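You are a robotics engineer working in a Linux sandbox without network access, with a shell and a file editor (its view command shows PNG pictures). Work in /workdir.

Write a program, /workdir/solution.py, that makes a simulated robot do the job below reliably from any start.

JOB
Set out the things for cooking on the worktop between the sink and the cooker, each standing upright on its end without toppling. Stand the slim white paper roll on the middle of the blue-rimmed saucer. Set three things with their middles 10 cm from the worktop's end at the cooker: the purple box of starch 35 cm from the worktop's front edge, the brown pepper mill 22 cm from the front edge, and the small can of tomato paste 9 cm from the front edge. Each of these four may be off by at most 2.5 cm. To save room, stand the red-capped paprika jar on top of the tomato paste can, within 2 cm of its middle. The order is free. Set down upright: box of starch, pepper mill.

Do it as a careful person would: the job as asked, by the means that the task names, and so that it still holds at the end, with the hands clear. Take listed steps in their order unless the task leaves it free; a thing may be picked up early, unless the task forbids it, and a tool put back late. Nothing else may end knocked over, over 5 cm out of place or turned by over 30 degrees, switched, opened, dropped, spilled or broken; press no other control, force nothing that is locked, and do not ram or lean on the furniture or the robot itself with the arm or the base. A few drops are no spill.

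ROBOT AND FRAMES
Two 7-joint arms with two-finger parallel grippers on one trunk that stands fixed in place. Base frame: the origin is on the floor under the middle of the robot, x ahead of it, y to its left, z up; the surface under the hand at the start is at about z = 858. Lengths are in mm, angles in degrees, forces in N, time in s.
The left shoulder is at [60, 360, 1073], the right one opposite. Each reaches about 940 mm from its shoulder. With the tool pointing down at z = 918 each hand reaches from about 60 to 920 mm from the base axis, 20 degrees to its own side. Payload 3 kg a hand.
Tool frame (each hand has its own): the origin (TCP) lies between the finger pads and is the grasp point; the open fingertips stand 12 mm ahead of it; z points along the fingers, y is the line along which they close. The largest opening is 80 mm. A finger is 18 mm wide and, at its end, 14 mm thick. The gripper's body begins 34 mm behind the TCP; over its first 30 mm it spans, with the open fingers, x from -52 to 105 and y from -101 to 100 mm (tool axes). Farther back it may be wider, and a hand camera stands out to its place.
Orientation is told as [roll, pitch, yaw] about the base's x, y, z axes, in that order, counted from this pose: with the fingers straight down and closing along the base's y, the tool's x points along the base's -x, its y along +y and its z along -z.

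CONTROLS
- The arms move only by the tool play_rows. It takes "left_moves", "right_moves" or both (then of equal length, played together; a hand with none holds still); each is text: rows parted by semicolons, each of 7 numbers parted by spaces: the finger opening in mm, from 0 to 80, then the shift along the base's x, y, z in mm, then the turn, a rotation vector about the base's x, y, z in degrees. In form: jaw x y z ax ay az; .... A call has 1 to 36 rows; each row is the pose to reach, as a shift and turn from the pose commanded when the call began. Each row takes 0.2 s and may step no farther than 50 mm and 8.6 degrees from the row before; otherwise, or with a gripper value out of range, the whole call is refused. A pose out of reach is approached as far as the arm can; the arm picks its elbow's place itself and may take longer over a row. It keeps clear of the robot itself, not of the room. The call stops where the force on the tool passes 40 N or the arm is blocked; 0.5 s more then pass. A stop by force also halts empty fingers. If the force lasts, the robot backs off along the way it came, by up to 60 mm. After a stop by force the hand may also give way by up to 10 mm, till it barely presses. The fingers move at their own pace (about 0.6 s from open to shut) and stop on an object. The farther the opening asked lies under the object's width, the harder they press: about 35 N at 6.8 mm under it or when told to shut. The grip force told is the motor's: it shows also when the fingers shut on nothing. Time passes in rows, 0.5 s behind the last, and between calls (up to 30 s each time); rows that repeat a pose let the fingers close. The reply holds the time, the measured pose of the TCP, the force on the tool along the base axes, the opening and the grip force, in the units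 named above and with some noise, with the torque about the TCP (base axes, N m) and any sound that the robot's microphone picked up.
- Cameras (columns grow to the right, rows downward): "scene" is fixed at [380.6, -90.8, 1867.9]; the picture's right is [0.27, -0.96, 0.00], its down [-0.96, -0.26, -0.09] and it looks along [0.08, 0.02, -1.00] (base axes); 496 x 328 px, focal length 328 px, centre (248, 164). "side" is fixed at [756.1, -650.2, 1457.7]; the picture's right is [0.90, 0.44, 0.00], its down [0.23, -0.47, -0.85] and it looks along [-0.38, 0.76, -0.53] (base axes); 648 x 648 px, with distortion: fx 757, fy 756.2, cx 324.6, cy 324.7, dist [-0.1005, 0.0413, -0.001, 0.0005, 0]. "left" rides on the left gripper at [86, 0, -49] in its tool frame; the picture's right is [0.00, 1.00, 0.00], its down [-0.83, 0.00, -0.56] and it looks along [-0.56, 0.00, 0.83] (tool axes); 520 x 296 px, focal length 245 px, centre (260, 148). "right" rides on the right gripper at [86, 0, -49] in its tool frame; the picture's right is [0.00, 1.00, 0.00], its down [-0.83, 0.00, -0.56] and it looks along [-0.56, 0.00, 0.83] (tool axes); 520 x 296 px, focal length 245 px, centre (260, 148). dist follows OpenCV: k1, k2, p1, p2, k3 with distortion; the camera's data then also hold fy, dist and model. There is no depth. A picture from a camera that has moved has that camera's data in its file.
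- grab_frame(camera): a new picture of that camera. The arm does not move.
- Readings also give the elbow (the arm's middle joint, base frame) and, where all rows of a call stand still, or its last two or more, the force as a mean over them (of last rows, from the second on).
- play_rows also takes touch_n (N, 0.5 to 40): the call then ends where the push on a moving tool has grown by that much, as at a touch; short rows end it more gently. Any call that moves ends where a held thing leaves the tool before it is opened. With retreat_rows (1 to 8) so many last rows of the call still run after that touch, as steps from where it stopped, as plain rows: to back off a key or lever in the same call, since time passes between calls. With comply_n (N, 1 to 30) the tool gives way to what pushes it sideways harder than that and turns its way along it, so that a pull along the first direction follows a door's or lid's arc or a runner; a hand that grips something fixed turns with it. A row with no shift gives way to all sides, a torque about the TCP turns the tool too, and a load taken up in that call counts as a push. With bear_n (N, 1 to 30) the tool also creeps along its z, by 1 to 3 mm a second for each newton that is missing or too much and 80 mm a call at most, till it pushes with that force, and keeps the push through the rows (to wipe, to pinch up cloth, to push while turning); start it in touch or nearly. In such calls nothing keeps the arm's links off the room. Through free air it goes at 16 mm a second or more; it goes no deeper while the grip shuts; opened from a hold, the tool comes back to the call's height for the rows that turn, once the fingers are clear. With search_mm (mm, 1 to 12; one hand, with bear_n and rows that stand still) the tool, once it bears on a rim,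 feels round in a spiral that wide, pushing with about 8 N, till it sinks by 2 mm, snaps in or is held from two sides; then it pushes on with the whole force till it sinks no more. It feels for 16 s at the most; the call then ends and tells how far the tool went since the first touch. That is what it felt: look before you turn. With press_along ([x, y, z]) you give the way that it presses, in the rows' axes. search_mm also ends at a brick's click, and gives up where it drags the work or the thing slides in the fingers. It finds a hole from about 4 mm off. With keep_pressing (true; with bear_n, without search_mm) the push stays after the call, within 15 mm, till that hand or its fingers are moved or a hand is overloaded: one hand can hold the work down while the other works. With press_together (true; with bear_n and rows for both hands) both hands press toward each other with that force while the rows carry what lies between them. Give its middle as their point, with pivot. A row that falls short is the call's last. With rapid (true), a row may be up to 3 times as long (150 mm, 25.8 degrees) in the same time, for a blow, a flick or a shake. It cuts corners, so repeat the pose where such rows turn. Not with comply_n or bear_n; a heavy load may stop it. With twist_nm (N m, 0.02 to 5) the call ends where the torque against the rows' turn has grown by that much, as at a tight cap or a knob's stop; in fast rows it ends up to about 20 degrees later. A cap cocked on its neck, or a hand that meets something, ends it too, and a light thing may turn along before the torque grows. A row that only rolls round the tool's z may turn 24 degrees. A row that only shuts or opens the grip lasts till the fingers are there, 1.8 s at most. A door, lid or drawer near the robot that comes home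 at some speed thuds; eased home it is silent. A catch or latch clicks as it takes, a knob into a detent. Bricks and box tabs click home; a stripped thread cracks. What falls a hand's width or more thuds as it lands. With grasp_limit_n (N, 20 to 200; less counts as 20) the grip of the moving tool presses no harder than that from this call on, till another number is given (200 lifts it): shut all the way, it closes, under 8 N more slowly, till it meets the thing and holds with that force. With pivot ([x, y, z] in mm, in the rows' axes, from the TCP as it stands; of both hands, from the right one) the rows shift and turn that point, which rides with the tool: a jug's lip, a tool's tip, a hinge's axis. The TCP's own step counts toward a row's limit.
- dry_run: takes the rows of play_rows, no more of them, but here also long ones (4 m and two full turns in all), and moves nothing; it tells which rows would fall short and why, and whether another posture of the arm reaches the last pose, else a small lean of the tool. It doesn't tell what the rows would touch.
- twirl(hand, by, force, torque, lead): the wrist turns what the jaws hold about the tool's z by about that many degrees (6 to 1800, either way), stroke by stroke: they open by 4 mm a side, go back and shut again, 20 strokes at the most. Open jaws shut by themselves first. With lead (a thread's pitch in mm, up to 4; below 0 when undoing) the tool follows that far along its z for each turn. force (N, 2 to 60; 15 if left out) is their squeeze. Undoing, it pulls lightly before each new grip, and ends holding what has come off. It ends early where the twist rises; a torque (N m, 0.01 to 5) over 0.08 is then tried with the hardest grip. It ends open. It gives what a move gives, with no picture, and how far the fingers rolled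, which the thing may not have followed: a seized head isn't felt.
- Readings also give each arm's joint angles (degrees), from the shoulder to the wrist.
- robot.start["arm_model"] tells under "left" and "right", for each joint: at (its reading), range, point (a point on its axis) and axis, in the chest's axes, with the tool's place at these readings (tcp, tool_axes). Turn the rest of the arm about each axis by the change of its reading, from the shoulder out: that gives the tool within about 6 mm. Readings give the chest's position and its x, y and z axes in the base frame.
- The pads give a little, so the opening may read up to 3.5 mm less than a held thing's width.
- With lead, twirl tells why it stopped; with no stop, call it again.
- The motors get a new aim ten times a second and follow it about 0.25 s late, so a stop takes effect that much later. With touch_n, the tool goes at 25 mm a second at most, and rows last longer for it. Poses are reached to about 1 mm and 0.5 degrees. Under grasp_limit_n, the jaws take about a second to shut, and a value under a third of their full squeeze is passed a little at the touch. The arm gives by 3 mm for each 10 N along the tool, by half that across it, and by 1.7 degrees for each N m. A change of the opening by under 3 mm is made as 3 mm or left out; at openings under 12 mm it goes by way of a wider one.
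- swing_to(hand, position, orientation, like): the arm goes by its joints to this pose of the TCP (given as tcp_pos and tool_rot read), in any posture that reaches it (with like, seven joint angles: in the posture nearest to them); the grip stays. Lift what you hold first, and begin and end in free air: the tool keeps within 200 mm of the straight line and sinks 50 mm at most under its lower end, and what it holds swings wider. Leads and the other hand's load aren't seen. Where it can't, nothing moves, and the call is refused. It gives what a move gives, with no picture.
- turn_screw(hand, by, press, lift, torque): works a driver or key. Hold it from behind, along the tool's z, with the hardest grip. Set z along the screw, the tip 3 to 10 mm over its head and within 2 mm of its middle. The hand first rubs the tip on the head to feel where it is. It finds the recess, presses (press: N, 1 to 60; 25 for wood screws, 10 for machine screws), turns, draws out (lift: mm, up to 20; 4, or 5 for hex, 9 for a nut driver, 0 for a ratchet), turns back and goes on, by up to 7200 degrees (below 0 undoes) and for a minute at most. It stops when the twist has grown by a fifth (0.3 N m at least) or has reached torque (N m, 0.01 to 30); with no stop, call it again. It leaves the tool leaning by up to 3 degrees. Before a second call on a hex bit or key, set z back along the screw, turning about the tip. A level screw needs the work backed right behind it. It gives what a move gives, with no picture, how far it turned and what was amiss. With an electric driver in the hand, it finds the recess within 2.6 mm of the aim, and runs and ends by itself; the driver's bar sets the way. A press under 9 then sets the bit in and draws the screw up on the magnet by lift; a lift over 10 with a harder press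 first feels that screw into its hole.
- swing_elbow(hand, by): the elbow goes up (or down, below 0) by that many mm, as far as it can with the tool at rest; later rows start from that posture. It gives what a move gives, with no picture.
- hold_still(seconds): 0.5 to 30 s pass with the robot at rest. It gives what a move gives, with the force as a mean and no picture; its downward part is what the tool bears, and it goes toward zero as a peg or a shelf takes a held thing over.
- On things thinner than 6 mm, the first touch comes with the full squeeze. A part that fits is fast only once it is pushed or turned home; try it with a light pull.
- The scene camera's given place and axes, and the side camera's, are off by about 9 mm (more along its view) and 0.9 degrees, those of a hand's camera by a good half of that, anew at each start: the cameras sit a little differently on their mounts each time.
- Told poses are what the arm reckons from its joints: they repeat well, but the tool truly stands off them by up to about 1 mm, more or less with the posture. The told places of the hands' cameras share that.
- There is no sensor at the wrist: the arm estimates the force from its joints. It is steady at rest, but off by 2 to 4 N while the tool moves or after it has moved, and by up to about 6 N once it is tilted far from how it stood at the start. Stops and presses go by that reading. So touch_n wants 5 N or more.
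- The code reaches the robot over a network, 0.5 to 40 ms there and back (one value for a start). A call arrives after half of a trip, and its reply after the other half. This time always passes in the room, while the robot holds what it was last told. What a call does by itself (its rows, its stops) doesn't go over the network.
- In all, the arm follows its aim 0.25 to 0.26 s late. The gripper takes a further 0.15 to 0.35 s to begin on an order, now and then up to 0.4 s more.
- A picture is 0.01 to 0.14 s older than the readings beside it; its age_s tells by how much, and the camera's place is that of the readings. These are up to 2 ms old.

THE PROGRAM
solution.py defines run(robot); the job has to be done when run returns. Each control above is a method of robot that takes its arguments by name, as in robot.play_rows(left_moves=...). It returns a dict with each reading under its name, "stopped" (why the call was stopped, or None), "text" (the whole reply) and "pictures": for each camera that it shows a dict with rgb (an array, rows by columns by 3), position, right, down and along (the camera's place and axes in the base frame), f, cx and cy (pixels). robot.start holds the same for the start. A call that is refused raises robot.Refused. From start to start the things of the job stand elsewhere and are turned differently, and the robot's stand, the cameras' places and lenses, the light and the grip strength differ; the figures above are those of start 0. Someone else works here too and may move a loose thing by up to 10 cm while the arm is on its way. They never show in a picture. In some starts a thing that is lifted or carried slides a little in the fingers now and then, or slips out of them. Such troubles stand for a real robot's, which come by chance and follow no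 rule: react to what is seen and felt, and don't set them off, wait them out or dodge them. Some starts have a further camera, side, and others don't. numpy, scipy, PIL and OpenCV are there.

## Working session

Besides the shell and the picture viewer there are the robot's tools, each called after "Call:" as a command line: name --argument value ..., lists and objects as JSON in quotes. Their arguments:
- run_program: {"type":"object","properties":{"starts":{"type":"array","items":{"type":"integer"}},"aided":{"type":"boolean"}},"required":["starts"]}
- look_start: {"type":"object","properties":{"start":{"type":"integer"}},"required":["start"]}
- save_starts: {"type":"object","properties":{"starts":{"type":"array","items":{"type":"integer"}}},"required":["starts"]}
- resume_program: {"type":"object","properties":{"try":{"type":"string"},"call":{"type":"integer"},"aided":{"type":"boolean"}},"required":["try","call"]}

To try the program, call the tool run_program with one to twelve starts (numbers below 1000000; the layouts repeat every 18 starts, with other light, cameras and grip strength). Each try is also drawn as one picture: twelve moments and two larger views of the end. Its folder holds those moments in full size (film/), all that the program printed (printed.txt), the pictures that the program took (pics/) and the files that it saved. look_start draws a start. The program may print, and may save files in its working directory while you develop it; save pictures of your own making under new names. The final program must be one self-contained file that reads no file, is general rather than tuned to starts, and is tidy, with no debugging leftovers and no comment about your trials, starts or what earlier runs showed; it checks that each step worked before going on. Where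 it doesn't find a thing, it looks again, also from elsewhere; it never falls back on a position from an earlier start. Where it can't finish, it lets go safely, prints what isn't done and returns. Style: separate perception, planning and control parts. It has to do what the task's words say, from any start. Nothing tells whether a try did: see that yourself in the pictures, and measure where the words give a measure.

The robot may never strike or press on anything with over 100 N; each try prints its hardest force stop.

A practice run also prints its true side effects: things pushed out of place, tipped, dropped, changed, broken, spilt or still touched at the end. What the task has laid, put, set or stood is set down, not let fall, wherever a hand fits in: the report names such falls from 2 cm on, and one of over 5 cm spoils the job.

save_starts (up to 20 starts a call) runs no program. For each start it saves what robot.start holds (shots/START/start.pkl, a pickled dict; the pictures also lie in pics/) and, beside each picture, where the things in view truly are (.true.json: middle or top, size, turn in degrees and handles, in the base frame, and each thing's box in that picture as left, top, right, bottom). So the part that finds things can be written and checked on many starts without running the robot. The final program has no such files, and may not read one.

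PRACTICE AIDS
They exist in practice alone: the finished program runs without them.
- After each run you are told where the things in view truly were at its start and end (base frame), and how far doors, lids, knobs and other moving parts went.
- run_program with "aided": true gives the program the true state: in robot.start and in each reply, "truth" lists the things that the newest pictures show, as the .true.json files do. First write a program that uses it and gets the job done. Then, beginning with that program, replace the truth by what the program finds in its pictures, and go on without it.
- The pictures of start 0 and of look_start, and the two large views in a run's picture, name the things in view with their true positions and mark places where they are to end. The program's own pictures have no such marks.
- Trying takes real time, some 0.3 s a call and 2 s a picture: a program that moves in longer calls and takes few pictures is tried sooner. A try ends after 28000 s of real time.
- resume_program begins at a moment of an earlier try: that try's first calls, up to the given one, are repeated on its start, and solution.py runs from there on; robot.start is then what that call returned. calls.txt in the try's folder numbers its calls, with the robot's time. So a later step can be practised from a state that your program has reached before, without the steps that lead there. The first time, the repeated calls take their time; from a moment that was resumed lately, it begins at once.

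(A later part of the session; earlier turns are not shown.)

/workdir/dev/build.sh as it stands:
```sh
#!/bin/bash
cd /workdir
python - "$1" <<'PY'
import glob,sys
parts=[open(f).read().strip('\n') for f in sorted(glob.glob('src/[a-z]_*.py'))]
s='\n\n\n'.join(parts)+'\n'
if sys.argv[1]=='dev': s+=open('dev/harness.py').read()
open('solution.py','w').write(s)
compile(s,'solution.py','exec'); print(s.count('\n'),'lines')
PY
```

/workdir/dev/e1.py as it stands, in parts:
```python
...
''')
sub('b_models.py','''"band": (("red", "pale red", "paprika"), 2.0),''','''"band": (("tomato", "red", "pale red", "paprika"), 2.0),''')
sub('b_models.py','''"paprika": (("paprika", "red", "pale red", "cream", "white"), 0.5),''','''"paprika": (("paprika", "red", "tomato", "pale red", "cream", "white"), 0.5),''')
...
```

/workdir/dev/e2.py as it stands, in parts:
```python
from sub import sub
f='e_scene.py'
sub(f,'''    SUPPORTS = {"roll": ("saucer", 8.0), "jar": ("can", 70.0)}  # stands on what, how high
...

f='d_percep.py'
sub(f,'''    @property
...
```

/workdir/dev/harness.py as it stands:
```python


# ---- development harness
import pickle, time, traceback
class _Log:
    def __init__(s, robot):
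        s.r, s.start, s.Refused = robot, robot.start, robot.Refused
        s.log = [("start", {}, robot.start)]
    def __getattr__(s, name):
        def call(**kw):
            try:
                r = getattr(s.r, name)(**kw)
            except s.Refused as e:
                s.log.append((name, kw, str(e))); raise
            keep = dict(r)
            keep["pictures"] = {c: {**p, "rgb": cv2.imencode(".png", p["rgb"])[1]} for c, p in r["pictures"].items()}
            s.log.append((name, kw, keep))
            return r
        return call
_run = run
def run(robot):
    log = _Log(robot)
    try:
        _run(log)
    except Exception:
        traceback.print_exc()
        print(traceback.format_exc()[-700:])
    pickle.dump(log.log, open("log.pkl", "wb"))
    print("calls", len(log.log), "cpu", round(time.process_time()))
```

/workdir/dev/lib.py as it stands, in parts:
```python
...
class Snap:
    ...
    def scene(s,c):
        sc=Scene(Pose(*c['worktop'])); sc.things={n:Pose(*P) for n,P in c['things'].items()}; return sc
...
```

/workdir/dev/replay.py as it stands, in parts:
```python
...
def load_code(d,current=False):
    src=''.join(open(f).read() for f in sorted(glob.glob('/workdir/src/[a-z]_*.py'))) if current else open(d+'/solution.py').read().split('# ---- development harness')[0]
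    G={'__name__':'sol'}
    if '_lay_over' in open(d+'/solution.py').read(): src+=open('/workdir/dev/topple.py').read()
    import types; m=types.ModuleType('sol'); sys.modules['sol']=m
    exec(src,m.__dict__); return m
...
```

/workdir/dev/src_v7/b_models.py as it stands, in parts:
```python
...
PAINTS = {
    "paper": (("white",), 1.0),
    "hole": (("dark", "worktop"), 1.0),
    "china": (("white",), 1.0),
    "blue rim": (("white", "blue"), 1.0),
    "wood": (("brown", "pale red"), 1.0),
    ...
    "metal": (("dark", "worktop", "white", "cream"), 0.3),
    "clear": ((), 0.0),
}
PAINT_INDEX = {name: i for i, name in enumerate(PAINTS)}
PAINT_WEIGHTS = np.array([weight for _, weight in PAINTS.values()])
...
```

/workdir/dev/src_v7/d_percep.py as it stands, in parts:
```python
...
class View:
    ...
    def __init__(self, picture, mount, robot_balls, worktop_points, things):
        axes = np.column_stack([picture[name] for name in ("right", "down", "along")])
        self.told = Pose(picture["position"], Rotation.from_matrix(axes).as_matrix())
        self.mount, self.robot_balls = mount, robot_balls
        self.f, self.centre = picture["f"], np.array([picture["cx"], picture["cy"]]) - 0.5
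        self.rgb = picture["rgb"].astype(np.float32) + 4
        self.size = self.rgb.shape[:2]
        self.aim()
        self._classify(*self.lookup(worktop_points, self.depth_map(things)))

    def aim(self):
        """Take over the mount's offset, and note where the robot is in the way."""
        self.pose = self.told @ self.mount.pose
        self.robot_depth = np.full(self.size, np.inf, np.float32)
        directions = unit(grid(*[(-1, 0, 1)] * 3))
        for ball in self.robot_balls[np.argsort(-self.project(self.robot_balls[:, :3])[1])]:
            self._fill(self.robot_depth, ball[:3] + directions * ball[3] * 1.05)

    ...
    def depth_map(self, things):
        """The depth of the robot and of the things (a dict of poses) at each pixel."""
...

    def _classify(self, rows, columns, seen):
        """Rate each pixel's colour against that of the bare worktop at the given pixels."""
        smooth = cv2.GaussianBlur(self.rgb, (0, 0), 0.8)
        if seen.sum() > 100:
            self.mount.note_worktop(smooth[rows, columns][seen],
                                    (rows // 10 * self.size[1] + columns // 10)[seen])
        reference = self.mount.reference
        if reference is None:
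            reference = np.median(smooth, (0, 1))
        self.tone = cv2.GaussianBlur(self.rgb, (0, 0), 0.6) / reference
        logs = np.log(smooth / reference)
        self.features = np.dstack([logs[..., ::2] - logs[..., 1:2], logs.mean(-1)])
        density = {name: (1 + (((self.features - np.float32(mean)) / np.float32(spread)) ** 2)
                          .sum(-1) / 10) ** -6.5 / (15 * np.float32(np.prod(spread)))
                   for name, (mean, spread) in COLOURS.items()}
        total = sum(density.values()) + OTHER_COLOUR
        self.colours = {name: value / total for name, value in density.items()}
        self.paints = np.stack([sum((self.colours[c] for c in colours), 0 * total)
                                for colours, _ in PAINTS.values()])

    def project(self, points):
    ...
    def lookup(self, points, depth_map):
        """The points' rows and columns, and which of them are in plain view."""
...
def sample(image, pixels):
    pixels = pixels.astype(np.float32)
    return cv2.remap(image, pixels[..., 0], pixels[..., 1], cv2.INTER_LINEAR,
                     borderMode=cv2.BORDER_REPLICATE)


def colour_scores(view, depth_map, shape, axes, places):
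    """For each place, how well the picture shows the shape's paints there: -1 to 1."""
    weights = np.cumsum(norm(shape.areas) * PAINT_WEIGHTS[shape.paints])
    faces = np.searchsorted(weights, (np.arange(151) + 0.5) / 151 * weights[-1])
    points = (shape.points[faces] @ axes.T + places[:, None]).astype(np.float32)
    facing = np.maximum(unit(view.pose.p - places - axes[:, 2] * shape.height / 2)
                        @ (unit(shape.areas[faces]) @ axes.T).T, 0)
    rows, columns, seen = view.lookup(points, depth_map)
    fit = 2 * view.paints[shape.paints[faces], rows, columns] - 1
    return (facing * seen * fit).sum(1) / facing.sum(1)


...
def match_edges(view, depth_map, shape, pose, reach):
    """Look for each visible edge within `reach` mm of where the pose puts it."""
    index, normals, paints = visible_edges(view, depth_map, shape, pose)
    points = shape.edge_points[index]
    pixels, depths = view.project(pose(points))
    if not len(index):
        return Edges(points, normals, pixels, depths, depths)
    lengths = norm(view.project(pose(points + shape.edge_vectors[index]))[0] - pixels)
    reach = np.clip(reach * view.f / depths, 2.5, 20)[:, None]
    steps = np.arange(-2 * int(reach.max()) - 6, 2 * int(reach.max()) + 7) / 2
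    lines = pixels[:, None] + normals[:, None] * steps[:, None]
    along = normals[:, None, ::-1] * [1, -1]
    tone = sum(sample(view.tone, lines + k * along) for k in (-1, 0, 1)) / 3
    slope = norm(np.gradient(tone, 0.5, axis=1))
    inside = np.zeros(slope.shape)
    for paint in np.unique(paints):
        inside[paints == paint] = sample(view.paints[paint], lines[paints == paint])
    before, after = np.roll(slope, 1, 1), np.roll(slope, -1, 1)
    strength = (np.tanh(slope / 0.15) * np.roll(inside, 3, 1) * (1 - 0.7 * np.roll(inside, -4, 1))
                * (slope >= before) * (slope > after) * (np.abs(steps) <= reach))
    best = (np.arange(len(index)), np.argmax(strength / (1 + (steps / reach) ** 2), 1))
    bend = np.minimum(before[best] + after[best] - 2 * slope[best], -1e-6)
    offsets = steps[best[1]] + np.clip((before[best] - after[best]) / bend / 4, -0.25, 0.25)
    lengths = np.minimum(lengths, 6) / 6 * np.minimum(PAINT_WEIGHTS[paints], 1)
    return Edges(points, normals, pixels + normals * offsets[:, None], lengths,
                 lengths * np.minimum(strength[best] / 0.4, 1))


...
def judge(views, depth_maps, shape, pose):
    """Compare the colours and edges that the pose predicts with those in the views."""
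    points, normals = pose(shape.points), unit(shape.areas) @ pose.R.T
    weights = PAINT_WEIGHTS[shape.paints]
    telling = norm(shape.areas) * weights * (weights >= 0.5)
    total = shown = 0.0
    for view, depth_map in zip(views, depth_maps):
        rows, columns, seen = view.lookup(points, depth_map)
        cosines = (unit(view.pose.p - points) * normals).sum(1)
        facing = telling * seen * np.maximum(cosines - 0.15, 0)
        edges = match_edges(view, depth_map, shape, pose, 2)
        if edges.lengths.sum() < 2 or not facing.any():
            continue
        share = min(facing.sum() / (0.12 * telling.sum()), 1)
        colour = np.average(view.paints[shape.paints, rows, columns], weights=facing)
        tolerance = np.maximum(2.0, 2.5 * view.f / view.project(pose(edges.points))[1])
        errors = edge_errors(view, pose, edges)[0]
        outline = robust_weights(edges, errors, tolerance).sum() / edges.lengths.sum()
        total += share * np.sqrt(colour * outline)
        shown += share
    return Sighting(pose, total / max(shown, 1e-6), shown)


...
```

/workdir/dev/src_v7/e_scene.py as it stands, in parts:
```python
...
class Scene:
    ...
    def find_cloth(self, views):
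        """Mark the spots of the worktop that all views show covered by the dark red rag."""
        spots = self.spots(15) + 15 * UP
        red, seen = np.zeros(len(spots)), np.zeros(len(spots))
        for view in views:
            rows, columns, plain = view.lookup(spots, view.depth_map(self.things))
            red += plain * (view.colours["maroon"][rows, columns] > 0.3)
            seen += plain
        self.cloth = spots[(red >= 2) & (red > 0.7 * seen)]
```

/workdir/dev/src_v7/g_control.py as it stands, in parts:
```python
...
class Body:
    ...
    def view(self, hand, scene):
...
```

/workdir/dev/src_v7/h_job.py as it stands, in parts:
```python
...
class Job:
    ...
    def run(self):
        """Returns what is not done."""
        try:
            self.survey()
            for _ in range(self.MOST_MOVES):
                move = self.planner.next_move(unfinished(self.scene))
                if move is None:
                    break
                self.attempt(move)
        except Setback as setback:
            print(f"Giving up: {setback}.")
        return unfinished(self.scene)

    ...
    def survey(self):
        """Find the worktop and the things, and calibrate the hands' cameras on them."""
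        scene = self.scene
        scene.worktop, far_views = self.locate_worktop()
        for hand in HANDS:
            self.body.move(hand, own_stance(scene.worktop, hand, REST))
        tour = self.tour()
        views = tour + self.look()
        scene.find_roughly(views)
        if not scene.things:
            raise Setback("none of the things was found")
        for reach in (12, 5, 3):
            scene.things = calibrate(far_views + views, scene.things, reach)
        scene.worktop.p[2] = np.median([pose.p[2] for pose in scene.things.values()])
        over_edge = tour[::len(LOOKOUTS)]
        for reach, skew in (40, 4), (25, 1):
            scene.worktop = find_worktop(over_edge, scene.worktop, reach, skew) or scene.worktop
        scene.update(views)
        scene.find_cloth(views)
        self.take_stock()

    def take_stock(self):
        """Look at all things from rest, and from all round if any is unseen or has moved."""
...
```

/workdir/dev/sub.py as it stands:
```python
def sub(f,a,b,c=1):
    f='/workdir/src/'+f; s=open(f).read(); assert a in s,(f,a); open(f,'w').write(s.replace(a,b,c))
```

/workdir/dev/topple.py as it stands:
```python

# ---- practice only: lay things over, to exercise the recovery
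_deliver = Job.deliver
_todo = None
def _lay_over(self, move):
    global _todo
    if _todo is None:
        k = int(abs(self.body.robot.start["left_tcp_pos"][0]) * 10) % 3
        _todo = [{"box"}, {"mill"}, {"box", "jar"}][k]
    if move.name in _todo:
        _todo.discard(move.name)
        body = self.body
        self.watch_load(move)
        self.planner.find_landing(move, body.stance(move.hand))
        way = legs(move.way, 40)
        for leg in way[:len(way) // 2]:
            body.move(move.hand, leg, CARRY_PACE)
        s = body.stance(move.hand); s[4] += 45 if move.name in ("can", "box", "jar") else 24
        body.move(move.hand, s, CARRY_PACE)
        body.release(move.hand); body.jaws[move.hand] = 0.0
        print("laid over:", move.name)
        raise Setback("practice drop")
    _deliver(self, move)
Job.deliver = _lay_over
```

```bash
cd /workdir/dev; grep -n "\.rgb\|\.colours\|view\.paints\|self\.paints\|\.tone\|\.features" ../src/*.py; python - <<'E'
from sub import sub
sub('b_models.py','''    "clear": ((), 0.0),
''','''    "clear": ((), 0.0),
    "rag": (("maroon",), 0.0),
''')
sub('d_percep.py','''        self.rgb = picture["rgb"].astype(np.float32) + 4
        self.size = self.rgb.shape[:2]
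        self.aim()
        self._classify(*self.lookup(worktop_points, self.depth_map(things)))
''','''        self.size = picture["rgb"].shape[:2]
        self.aim()
        self._classify(picture["rgb"].astype(np.float32) + 4,
                       *self.lookup(worktop_points, self.depth_map(things)))
''')
sub('d_percep.py','def _classify(self, rows, columns, seen):','def _classify(self, rgb, rows, columns, seen):')
sub('d_percep.py','cv2.GaussianBlur(self.rgb, (0, 0), 0.8)','cv2.GaussianBlur(rgb, (0, 0), 0.8)')
sub('d_percep.py','cv2.GaussianBlur(self.rgb, (0, 0), 0.6)','cv2.GaussianBlur(rgb, (0, 0), 0.6)')
sub('d_percep.py','''        self.colours = {name: value / total for name, value in density.items()}
        self.paints = np.stack([sum((self.colours[c] for c in colours), 0 * total)
                                for colours, _ in PAINTS.values()])
''','''        self._paints = np.stack([np.uint8(255 * sum(density[c] for c in colours) / total + 0.5)
                                 for colours, _ in PAINTS.values()])

    def paint_at(self, paints, rows, columns):
        """How likely these pixels show these paints: 0 to 1."""
        return self._paints[paints, rows, columns] / np.float32(255)

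    def paint_along(self, paint, lines):
        """The same for one paint, along lines that run between the pixels."""
        return sample(self._paints[paint], lines) / 255
''')
sub('d_percep.py','view.paints[shape.paints[faces], rows, columns]','view.paint_at(shape.paints[faces], rows, columns)')
sub('d_percep.py','sample(view.paints[paint], lines[paints == paint])','view.paint_along(paint, lines[paints == paint])')
sub('d_percep.py','view.paints[shape.paints, rows, columns]','view.paint_at(shape.paints, rows, columns)')
sub('e_scene.py','view.colours["maroon"][rows, columns] > 0.3','view.paint_at(PAINT_INDEX["rag"], rows, columns) > 0.3')
sub('h_job.py','''        scene.find_cloth(views)
        self.take_stock()
''','''        scene.find_cloth(views)
''')
sub('h_job.py','''            self.survey()
''','''            self.survey()
            self.take_stock()
''')
E
OMP_NUM_THREADS=1 python fake.py ../runs/010_start204 cur; python -c "
import resource,sys
sys.path.insert(0,'.')
from replay import load_code
S=load_code('../runs/010_start204',True); print('import only',resource.getrusage(0).ru_maxrss/1e3)"
```

```text
../src/b_models.py:47:        self.paints = np.repeat(paints, len(outline))
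../src/b_models.py:51:            self.paints[wide & (self.points[:, 2] > low) & (self.points[:, 2] < high)] = (
../src/d_percep.py:62:        self.rgb = picture["rgb"].astype(np.float32) + 4
../src/d_percep.py:63:        self.size = self.rgb.shape[:2]
../src/d_percep.py:97:        smooth = cv2.GaussianBlur(self.rgb, (0, 0), 0.8)
../src/d_percep.py:104:        self.tone = cv2.GaussianBlur(self.rgb, (0, 0), 0.6) / reference
../src/d_percep.py:106:        self.features = np.dstack([logs[..., ::2] - logs[..., 1:2], logs.mean(-1)])
../src/d_percep.py:107:        density = {name: (1 + (((self.features - np.float32(mean)) / np.float32(spread)) ** 2)
../src/d_percep.py:111:        self.colours = {name: value / total for name, value in density.items()}
../src/d_percep.py:112:        self.paints = np.stack([sum((self.colours[c] for c in colours), 0 * total)
../src/d_percep.py:145:    fit = 2 * view.paints[shape.paints[faces], rows, columns] - 1
../src/d_percep.py:189:    tone = sum(sample(view.tone, lines + k * along) for k in (-1, 0, 1)) / 3
../src/d_percep.py:193:        inside[paints == paint] = sample(view.paints[paint], lines[paints == paint])
../src/d_percep.py:290:        colour = np.average(view.paints[shape.paints, rows, columns], weights=facing)
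../src/e_scene.py:11:        layers.append(np.ma.masked_array(sample(view.features, view.project(points)[0]),
../src/e_scene.py:230:            red += plain * (view.colours["maroon"][rows, columns] > 0.3)
rss before 260.508 cpu 7.95539158 [ 339.  -270.9  867.8] {'saucer': array([448.8, 187.1, 867.8]), 'box': array([630.1,  90.8, 867.8]), 'jar': array([389.6,  49.1, 867.8]), 'can': array([589.6, -27.7, 867.8]), 'mill': array([600.1, 162.3, 867.8]), 'roll': array([ 553.1, -139.9,  867.8])}
roll right [ 553.1 -139.9 1056.8   15.     0. ] [448.8 187.1 875.8] rss 260.508 cpu 12.581702229
reached the next call; pics left 0
import only 92.376
```

```bash
cd /workdir/dev; export OMP_NUM_THREADS=1; (timeout 570 sh -c 'for r in 100 101 102 103; do python replay.py ../runs/007_start$r cur > /tmp/r$r.txt 2>&1; done' &) ; timeout 570 sh -c 'for r in 104 105 106 107; do python replay.py ../runs/007_start$r cur > /tmp/r$r.txt 2>&1; done'; sleep 5; for r in 100 101 102 103 104 105 106 107; do echo "-- $r"; grep -v "^  \[\|held \|^==" /tmp/r$r.txt | cut -c1-150 | tail -6; done
```

```text
-- 100
[173] 2 roll:e123 mv122 tilt0
Setback with the pepper mill: something is not where it was.
[176] 2 roll:e123 mv0 tilt0
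[179] 2 roll:e2 mv123 tilt0
Setback with the pepper mill: the left hand fell short.
diverged at 223: play_rows vs grab_frame
-- 101
Setback with the paper roll: the right hand fell short.
diverged at 36: play_rows vs grab_frame
-- 102
-- 103
-- 104
Setback with the pepper mill: the left hand fell short.
diverged at 55: play_rows vs grab_frame
-- 105
Setback with the tomato paste can: the right hand fell short.
diverged at 36: play_rows vs grab_frame
-- 106
Setback with the paper roll: the right hand fell short.
diverged at 61: play_rows vs grab_frame
-- 107
Setback with the tomato paste can: the right hand fell short.
diverged at 36: play_rows vs grab_framegrep: /tmp/r103.txt: No such file or directory
```

View /workdir/runs/010_start210/film.png

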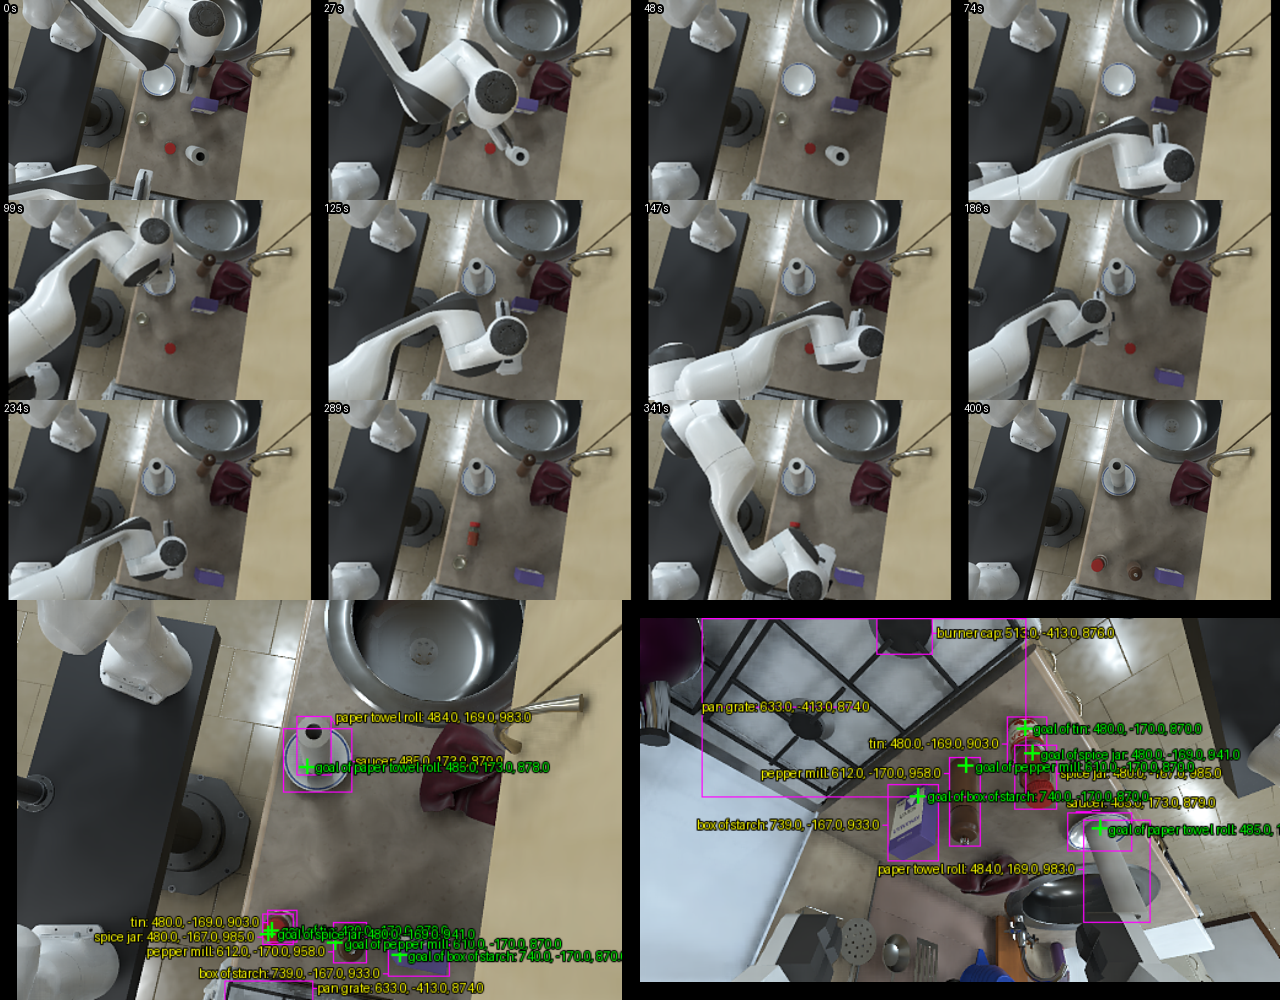

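```bash
cd /workdir; pkill -f replay.py; sleep 1; dev/build.sh final; awk 'length>100' solution.py | wc -l; python -m pyflakes solution.py 2>&1 | head; (while true; do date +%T | tr '\n' ' '; free -m | awk '/Mem/{printf "%s used ", $3}'; ps -eo rss --sort=-rss | sed -n 2p; sleep 20; done > /tmp/mem.txt 2>&1 &) ; sleep 1; cat /tmp/mem.txt
```

```text
1841 lines
0
python3.13: No module named pyflakes
23:10:16 347 used 18672
```

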